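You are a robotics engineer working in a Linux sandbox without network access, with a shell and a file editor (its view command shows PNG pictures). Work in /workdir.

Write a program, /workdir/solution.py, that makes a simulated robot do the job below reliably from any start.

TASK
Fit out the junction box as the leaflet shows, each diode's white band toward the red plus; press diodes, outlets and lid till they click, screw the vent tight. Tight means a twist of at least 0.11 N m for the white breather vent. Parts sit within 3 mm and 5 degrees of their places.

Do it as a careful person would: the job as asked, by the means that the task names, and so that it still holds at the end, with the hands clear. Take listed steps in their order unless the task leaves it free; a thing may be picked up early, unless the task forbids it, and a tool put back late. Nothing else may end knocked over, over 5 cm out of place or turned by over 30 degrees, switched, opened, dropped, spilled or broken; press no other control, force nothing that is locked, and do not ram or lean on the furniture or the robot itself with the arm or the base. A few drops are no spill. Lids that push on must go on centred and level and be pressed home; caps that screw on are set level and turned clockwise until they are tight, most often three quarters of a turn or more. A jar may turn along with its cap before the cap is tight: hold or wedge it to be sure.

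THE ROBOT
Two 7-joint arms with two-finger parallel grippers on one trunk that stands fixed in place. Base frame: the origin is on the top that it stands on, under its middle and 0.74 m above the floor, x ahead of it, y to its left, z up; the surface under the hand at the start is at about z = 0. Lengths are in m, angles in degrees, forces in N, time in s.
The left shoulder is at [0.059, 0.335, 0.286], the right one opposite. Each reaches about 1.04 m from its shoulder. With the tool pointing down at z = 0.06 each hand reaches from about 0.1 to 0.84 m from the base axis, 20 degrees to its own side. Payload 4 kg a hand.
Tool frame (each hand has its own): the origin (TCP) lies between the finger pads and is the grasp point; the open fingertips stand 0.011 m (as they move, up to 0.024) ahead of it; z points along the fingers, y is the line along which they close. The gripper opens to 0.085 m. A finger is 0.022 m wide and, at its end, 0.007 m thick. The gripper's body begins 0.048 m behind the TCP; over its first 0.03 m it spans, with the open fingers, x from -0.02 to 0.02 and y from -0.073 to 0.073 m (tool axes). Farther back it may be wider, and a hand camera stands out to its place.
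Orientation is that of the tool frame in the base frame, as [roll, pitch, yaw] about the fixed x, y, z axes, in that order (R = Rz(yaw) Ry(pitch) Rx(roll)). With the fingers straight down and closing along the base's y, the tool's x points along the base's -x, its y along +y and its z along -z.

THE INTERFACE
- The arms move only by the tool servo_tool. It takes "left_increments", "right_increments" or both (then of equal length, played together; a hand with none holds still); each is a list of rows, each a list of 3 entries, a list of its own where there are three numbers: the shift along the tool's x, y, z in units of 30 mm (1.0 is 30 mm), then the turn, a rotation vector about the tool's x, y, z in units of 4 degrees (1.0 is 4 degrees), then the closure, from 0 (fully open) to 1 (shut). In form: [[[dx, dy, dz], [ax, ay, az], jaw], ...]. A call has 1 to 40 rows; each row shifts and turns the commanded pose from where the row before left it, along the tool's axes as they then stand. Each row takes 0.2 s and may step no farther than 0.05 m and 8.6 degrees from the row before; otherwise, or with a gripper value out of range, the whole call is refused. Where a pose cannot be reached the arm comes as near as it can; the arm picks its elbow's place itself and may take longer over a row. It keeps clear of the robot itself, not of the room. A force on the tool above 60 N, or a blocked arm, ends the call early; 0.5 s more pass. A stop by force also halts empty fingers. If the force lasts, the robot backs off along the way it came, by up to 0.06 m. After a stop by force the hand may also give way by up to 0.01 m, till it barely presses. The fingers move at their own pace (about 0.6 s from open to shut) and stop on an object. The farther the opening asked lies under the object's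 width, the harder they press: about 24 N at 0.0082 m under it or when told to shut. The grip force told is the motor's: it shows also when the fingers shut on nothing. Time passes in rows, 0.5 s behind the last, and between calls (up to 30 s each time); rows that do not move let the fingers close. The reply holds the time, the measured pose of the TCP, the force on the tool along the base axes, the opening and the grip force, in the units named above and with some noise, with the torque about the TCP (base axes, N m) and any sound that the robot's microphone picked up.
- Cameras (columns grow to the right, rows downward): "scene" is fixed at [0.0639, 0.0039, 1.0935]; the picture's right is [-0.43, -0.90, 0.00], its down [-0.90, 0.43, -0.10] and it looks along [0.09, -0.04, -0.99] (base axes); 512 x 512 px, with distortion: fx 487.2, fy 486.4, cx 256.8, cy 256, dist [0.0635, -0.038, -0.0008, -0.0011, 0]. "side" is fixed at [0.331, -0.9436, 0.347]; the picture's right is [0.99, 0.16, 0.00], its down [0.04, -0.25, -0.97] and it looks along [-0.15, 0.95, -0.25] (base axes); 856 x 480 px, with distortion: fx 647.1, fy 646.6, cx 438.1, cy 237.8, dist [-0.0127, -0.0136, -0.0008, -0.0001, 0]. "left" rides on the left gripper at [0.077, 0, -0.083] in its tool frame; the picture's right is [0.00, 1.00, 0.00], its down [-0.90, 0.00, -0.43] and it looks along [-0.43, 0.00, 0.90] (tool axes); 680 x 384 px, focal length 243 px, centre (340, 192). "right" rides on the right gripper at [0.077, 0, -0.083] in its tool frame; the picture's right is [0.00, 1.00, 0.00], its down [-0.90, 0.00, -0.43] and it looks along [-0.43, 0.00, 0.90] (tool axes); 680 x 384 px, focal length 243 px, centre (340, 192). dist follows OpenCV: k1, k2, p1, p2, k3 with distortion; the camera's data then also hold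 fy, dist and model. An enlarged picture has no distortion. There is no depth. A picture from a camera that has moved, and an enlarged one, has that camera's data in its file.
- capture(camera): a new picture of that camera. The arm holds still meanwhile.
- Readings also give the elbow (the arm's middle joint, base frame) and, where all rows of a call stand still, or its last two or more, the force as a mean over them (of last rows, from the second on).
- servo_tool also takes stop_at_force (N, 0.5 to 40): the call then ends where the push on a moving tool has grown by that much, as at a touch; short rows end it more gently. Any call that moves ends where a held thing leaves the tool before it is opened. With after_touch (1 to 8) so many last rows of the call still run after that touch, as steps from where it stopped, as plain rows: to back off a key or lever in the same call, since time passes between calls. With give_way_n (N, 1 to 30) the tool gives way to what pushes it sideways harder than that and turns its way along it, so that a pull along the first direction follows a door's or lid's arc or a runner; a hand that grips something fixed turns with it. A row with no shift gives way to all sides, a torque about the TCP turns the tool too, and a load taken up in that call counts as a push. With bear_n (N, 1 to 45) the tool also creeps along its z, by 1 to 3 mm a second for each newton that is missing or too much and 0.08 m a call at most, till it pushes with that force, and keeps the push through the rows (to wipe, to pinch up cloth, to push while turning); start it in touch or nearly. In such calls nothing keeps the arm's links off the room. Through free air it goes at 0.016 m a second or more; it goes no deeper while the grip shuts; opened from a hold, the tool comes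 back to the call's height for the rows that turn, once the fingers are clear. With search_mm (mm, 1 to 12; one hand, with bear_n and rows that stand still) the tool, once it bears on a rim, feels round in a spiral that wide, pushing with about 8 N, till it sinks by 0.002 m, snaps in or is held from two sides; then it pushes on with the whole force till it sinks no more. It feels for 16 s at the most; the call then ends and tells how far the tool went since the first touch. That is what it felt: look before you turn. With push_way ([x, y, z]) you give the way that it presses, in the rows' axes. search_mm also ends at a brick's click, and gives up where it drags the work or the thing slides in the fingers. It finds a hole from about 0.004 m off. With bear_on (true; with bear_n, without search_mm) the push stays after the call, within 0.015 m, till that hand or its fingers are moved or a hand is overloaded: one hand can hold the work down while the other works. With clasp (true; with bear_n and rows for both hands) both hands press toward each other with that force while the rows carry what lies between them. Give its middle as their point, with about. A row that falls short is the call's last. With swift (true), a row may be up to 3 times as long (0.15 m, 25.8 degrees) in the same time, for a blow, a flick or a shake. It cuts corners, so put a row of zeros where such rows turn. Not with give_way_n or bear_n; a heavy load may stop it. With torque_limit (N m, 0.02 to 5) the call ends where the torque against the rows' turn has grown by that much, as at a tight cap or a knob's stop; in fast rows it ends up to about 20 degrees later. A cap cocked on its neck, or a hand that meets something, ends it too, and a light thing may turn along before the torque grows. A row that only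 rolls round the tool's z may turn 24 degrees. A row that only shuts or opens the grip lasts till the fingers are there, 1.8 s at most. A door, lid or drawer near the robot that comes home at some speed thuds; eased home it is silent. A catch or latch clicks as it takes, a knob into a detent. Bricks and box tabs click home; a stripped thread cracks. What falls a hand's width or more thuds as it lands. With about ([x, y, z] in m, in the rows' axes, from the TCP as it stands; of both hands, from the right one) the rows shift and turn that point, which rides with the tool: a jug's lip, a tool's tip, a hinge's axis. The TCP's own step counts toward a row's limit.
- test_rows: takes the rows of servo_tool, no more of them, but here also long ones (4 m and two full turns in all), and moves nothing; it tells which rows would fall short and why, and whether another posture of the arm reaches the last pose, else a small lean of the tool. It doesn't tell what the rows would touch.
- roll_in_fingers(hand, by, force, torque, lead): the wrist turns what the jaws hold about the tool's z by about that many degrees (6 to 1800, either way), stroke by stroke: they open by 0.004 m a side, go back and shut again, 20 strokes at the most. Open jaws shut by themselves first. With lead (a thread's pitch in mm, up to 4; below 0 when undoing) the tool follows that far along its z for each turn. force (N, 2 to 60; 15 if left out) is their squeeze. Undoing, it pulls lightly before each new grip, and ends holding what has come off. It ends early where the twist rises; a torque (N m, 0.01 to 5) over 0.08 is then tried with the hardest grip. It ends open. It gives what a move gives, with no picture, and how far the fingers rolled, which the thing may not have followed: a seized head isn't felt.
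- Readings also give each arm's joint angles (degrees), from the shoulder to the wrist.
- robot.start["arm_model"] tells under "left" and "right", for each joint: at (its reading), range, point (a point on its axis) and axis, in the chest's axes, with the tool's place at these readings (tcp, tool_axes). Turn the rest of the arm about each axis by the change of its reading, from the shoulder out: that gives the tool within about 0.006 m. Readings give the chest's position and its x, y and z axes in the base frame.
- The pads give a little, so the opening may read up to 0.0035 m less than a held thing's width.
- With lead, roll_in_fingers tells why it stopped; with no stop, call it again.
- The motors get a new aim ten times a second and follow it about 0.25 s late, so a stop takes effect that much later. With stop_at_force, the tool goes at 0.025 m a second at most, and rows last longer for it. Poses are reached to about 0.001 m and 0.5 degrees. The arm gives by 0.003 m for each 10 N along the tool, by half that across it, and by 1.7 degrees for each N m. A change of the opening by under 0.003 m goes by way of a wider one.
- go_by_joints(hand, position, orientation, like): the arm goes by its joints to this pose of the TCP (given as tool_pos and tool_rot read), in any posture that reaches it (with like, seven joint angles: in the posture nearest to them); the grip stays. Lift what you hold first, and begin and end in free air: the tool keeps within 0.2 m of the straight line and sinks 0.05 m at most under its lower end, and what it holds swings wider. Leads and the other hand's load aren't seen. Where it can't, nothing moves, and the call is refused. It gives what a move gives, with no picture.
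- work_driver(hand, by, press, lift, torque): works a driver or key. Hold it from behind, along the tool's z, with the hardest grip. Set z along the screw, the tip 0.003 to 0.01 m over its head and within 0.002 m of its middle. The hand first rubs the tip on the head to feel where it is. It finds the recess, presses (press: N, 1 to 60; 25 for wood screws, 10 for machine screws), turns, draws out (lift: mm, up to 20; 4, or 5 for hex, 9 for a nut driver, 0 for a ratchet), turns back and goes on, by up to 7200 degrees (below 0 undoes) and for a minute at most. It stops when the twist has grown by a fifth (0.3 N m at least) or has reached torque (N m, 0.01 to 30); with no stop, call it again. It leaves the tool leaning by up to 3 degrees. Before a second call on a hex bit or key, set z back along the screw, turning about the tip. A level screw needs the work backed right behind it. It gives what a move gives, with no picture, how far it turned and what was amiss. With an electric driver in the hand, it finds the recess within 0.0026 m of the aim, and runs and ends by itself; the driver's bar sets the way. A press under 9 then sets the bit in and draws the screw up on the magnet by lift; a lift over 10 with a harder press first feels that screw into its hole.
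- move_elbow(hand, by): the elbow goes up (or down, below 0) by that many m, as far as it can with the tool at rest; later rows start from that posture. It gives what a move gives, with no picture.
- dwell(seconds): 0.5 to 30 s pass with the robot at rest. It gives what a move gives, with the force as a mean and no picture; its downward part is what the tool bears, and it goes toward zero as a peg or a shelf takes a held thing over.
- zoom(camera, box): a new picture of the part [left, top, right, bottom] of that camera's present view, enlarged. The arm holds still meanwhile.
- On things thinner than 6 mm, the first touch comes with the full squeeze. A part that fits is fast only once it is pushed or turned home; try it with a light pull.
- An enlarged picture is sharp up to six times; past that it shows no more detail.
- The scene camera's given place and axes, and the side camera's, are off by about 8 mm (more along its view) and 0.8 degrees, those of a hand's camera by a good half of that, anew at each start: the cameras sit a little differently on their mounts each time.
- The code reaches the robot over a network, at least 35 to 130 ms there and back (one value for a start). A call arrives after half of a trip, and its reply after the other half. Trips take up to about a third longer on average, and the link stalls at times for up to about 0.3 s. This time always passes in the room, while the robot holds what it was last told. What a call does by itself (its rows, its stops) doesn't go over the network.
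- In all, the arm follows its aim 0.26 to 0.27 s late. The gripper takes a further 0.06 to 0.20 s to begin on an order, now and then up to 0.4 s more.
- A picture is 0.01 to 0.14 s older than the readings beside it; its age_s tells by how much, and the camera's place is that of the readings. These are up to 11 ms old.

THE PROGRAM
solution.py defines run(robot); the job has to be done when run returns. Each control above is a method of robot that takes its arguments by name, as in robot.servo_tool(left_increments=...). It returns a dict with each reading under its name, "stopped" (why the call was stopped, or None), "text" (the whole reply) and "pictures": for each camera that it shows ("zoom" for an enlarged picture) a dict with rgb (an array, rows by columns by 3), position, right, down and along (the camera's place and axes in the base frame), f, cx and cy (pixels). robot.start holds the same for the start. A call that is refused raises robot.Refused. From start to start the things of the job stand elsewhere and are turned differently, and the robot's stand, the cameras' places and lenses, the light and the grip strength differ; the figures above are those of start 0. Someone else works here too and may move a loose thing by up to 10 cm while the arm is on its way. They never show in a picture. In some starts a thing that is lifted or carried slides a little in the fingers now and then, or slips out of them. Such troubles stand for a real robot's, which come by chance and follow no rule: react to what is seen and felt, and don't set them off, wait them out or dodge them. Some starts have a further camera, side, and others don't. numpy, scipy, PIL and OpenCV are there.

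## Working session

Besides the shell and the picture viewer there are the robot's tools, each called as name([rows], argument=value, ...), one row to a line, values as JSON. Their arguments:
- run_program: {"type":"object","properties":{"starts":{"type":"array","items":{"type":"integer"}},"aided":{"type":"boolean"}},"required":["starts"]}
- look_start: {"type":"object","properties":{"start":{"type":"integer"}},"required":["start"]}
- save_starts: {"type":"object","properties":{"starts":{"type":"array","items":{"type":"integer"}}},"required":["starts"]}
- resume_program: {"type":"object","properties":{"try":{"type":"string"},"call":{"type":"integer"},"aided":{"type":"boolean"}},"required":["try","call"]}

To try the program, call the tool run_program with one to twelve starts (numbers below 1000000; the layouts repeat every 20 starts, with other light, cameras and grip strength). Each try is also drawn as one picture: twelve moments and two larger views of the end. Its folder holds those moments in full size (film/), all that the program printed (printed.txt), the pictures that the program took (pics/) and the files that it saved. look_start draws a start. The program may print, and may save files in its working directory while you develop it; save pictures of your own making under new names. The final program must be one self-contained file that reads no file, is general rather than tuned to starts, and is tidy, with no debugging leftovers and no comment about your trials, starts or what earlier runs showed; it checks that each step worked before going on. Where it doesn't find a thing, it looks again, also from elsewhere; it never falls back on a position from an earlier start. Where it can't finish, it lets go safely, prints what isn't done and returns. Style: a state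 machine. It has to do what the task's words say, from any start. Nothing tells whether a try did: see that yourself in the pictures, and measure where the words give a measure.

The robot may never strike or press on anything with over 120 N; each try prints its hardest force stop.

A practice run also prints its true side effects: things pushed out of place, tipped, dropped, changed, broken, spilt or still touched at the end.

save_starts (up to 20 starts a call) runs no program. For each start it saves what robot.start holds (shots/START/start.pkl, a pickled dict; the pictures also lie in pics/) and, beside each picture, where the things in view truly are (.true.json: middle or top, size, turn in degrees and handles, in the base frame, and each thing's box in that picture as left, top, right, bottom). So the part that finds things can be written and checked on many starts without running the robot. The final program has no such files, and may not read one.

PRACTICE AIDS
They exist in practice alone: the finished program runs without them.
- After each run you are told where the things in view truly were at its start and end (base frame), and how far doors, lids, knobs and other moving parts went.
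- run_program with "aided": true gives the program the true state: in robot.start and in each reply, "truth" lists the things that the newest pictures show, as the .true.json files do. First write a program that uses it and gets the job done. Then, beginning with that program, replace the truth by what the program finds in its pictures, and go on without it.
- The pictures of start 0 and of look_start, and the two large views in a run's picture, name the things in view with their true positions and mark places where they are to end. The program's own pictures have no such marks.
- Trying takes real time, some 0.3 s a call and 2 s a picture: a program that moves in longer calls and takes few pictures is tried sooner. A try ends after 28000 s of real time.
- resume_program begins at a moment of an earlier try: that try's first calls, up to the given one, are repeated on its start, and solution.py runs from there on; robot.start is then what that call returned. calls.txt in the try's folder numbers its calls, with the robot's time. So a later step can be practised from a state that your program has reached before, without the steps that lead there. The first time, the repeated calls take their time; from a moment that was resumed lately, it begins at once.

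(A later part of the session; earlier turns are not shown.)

View /workdir/view/a.png

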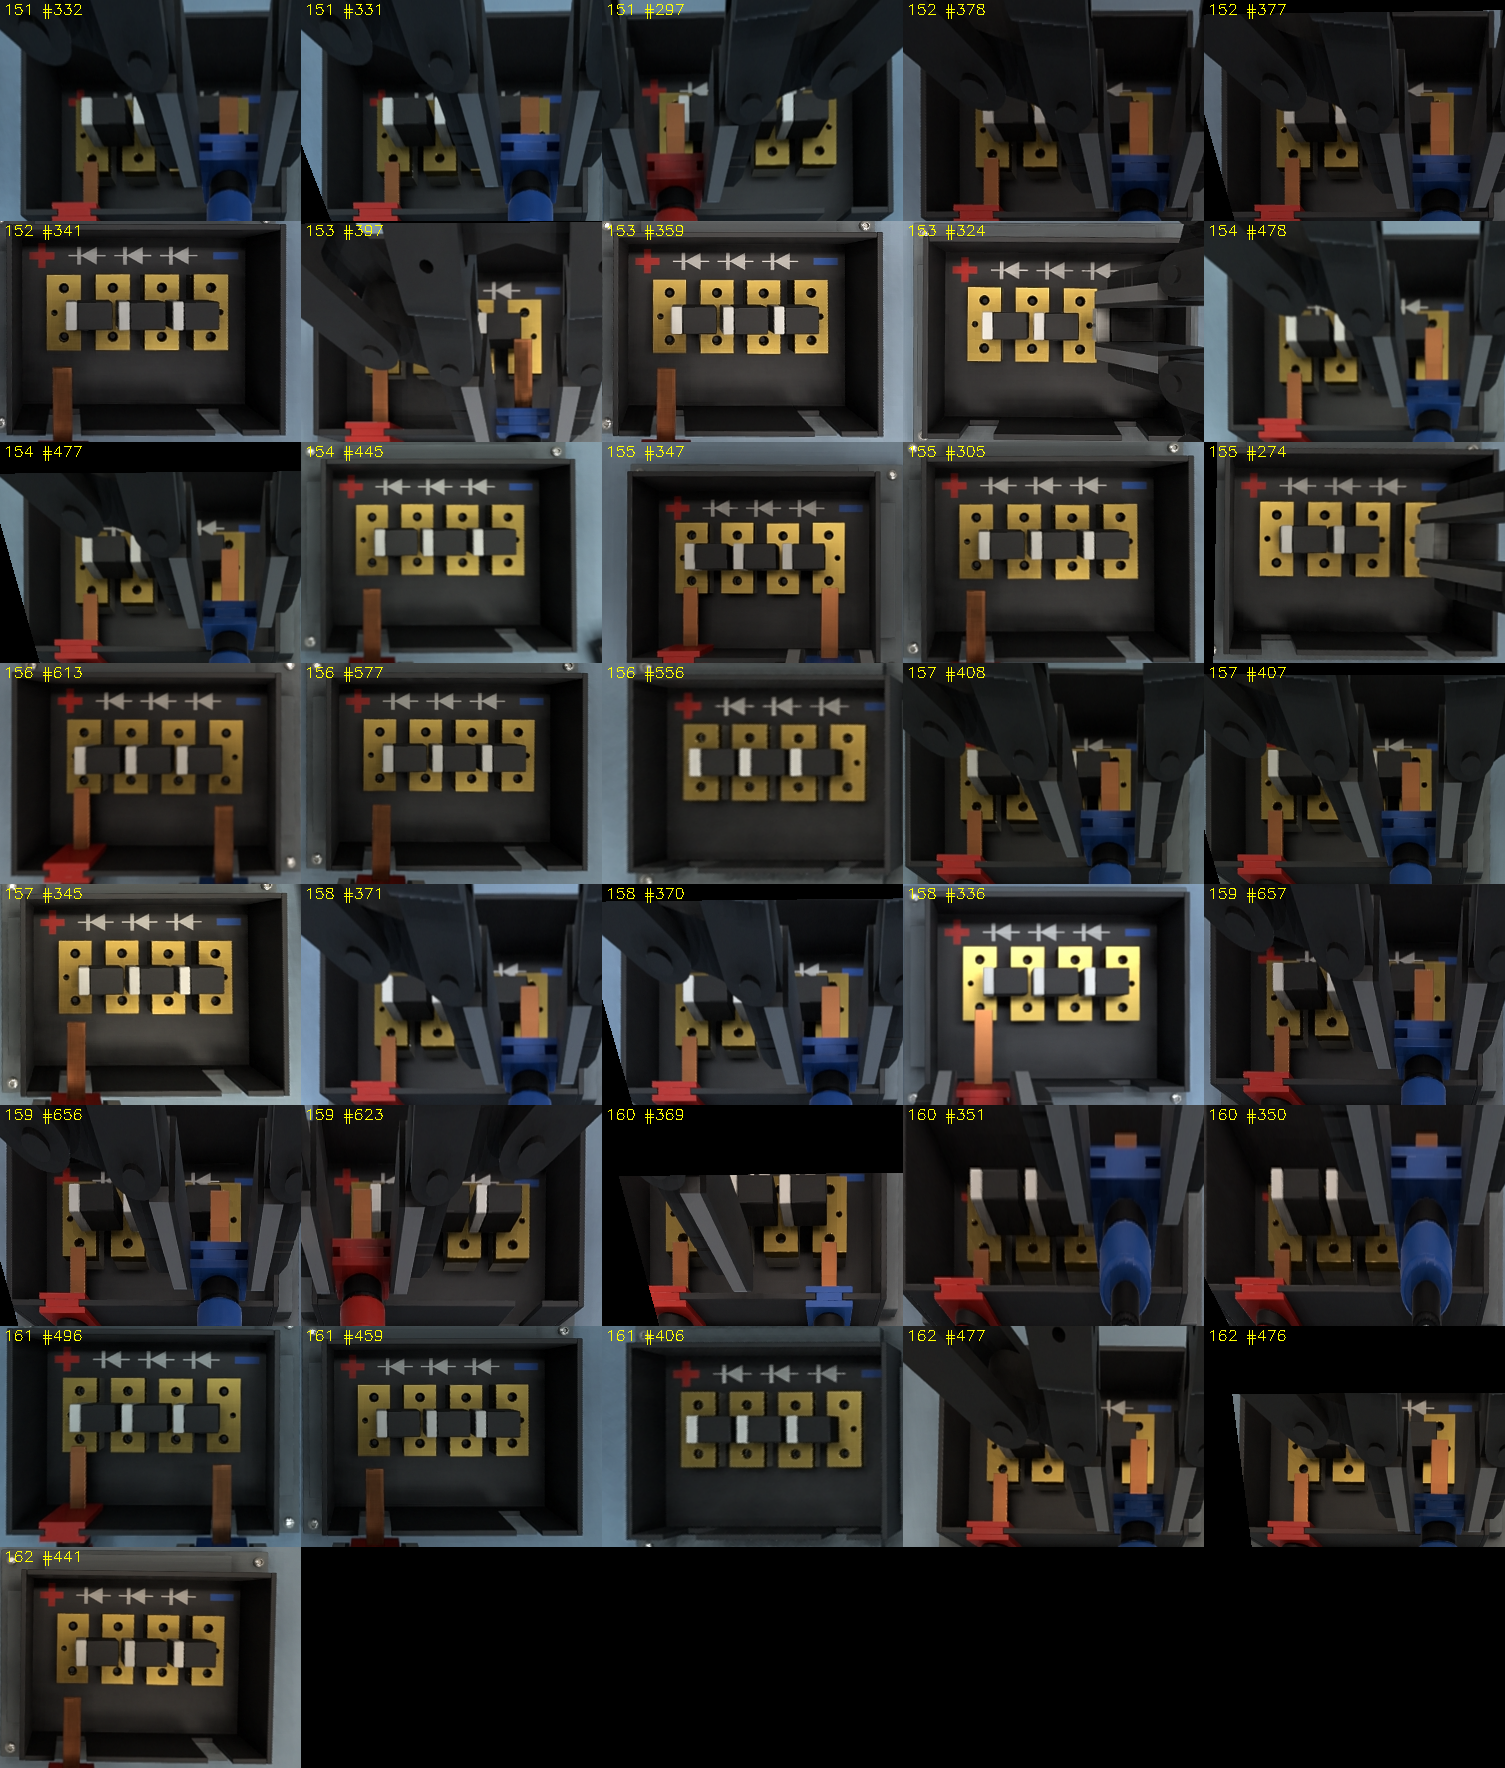

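View /workdir/runs/042_start158/film.png

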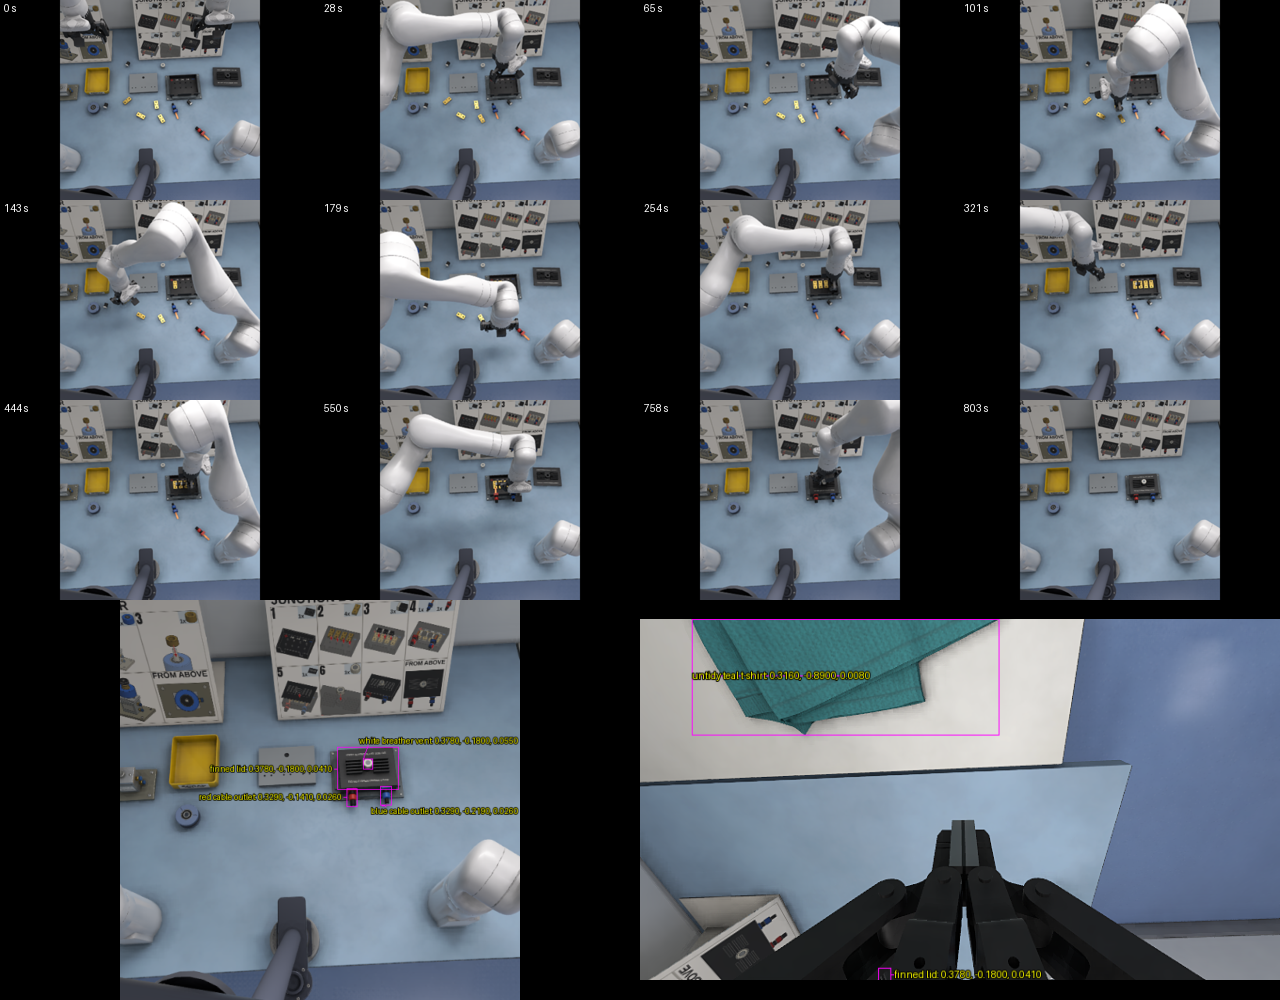

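```bash
cd /workdir; cmp solution.py runs/042_start162/solution.py && echo same; grep -nE "open\(|pickle|imwrite|imread|np\.(load|save)|truth|DEBUG|TODO|trial|earlier run|start [0-9]|^import|^from" solution.py; echo; grep -n "print(" solution.py; python3 -m pyflakes solution.py 2>&1 | head; sed -n 1,40p solution.py; for d in runs/042_*; do echo "== $d"; cat $d/printed.txt | cut -c1-140; done
```

```text
same
14:import itertools
15:import re
16:from dataclasses import dataclass, field
17:from enum import Enum, auto
18:from functools import lru_cache
20:import cv2
21:import numpy as np
22:from scipy import ndimage
23:from scipy.optimize import least_squares
24:from scipy.spatial.transform import Rotation

1399:                print(f"{state.name.lower()}: {trouble}")
1405:        print("Not done: " + ", ".join(undone) if undone else "All parts are fitted.")
2023:                print(f"secure: the {kind.name} had come loose, and has clicked again")
python3.13: No module named pyflakes
"""Fits out the junction box: four terminal blocks, three diodes, two cable outlets, the lid and the vent.

The class Job is the state machine. After SURVEY and CALIBRATE each part in turn goes through

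    FIND -> PICK -> CARRY -> INSERT -> PRESS or SCREW -> CHECK

A part that lies badly goes by way of NUDGE or SET_DOWN and is found anew. A state whose check fails
leads to RECOVER, and after too many setbacks to GIVE_UP. SECURE presses home again what may have
come loose. FINISH leaves the hands empty and clear.

Things are found by their colours, and measured by laying the edges of simple models on the pictures.
Lengths are in mm, angles in degrees and forces in N; poses are 4 x 4 matrices.
"""
import itertools
import re
from dataclasses import dataclass, field
from enum import Enum, auto
from functools import lru_cache

import cv2
import numpy as np
from scipy import ndimage
from scipy.optimize import least_squares
from scipy.spatial.transform import Rotation


# ---------------------------------------------------------------- frames and solids

X, Y, Z = np.eye(3)


def frame(at=(0, 0, 0), turn=(0, 0, 0)):
    """A rigid pose from a place and a rotation vector."""
    pose = np.eye(4)
    pose[:3, :3] = cv2.Rodrigues(np.radians(np.asarray(turn, float)))[0]
    pose[:3, 3] = at
    return pose


def inverse(pose):
== runs/042_start151
All parts are fitted.
== runs/042_start152
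pick: the terminal block is not where it should be
All parts are fitted.
== runs/042_start153
carry: stopped in row 8 (left hand): the held thing left the tool; the commanded pose is now the measured one
All parts are fitted.
== runs/042_start154
pick: the terminal block is not where it should be
carry: stopped in row 9 (right hand): the held thing left the tool; the commanded pose is now the measured one
carry: the vent has slid in the fingers
All parts are fitted.
== runs/042_start155
All parts are fitted.
== runs/042_start156
carry: the terminal block has slid in the fingers
pick: the fingers do not hold the terminal block
carry: stopped in row 14 (left hand): the held thing left the tool; the commanded pose is now the measured one
set_down: stopped in row 37 (right hand): the held thing left the tool; the commanded pose is now the measured one
pick: the fingers do not hold the red outlet
All parts are fitted.
== runs/042_start157
pick: the terminal block is not where it should be
All parts are fitted.
== runs/042_start158
secure: the lid had come loose, and has clicked again
All parts are fitted.
== runs/042_start159
pick: the terminal block is not where it should be
carry: stopped in row 9 (right hand): the held thing left the tool; the commanded pose is now the measured one
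All parts are fitted.
== runs/042_start160
All parts are fitted.
== runs/042_start161
insert: the diode does not go in
insert: the red outlet does not go in
pick: the red outlet is not where it should be
All parts are fitted.
== runs/042_start162
carry: the diode has slid in the fingers
carry: stopped in row 14 (right hand): the held thing left the tool; the commanded pose is now the measured one
All parts are fitted.
```

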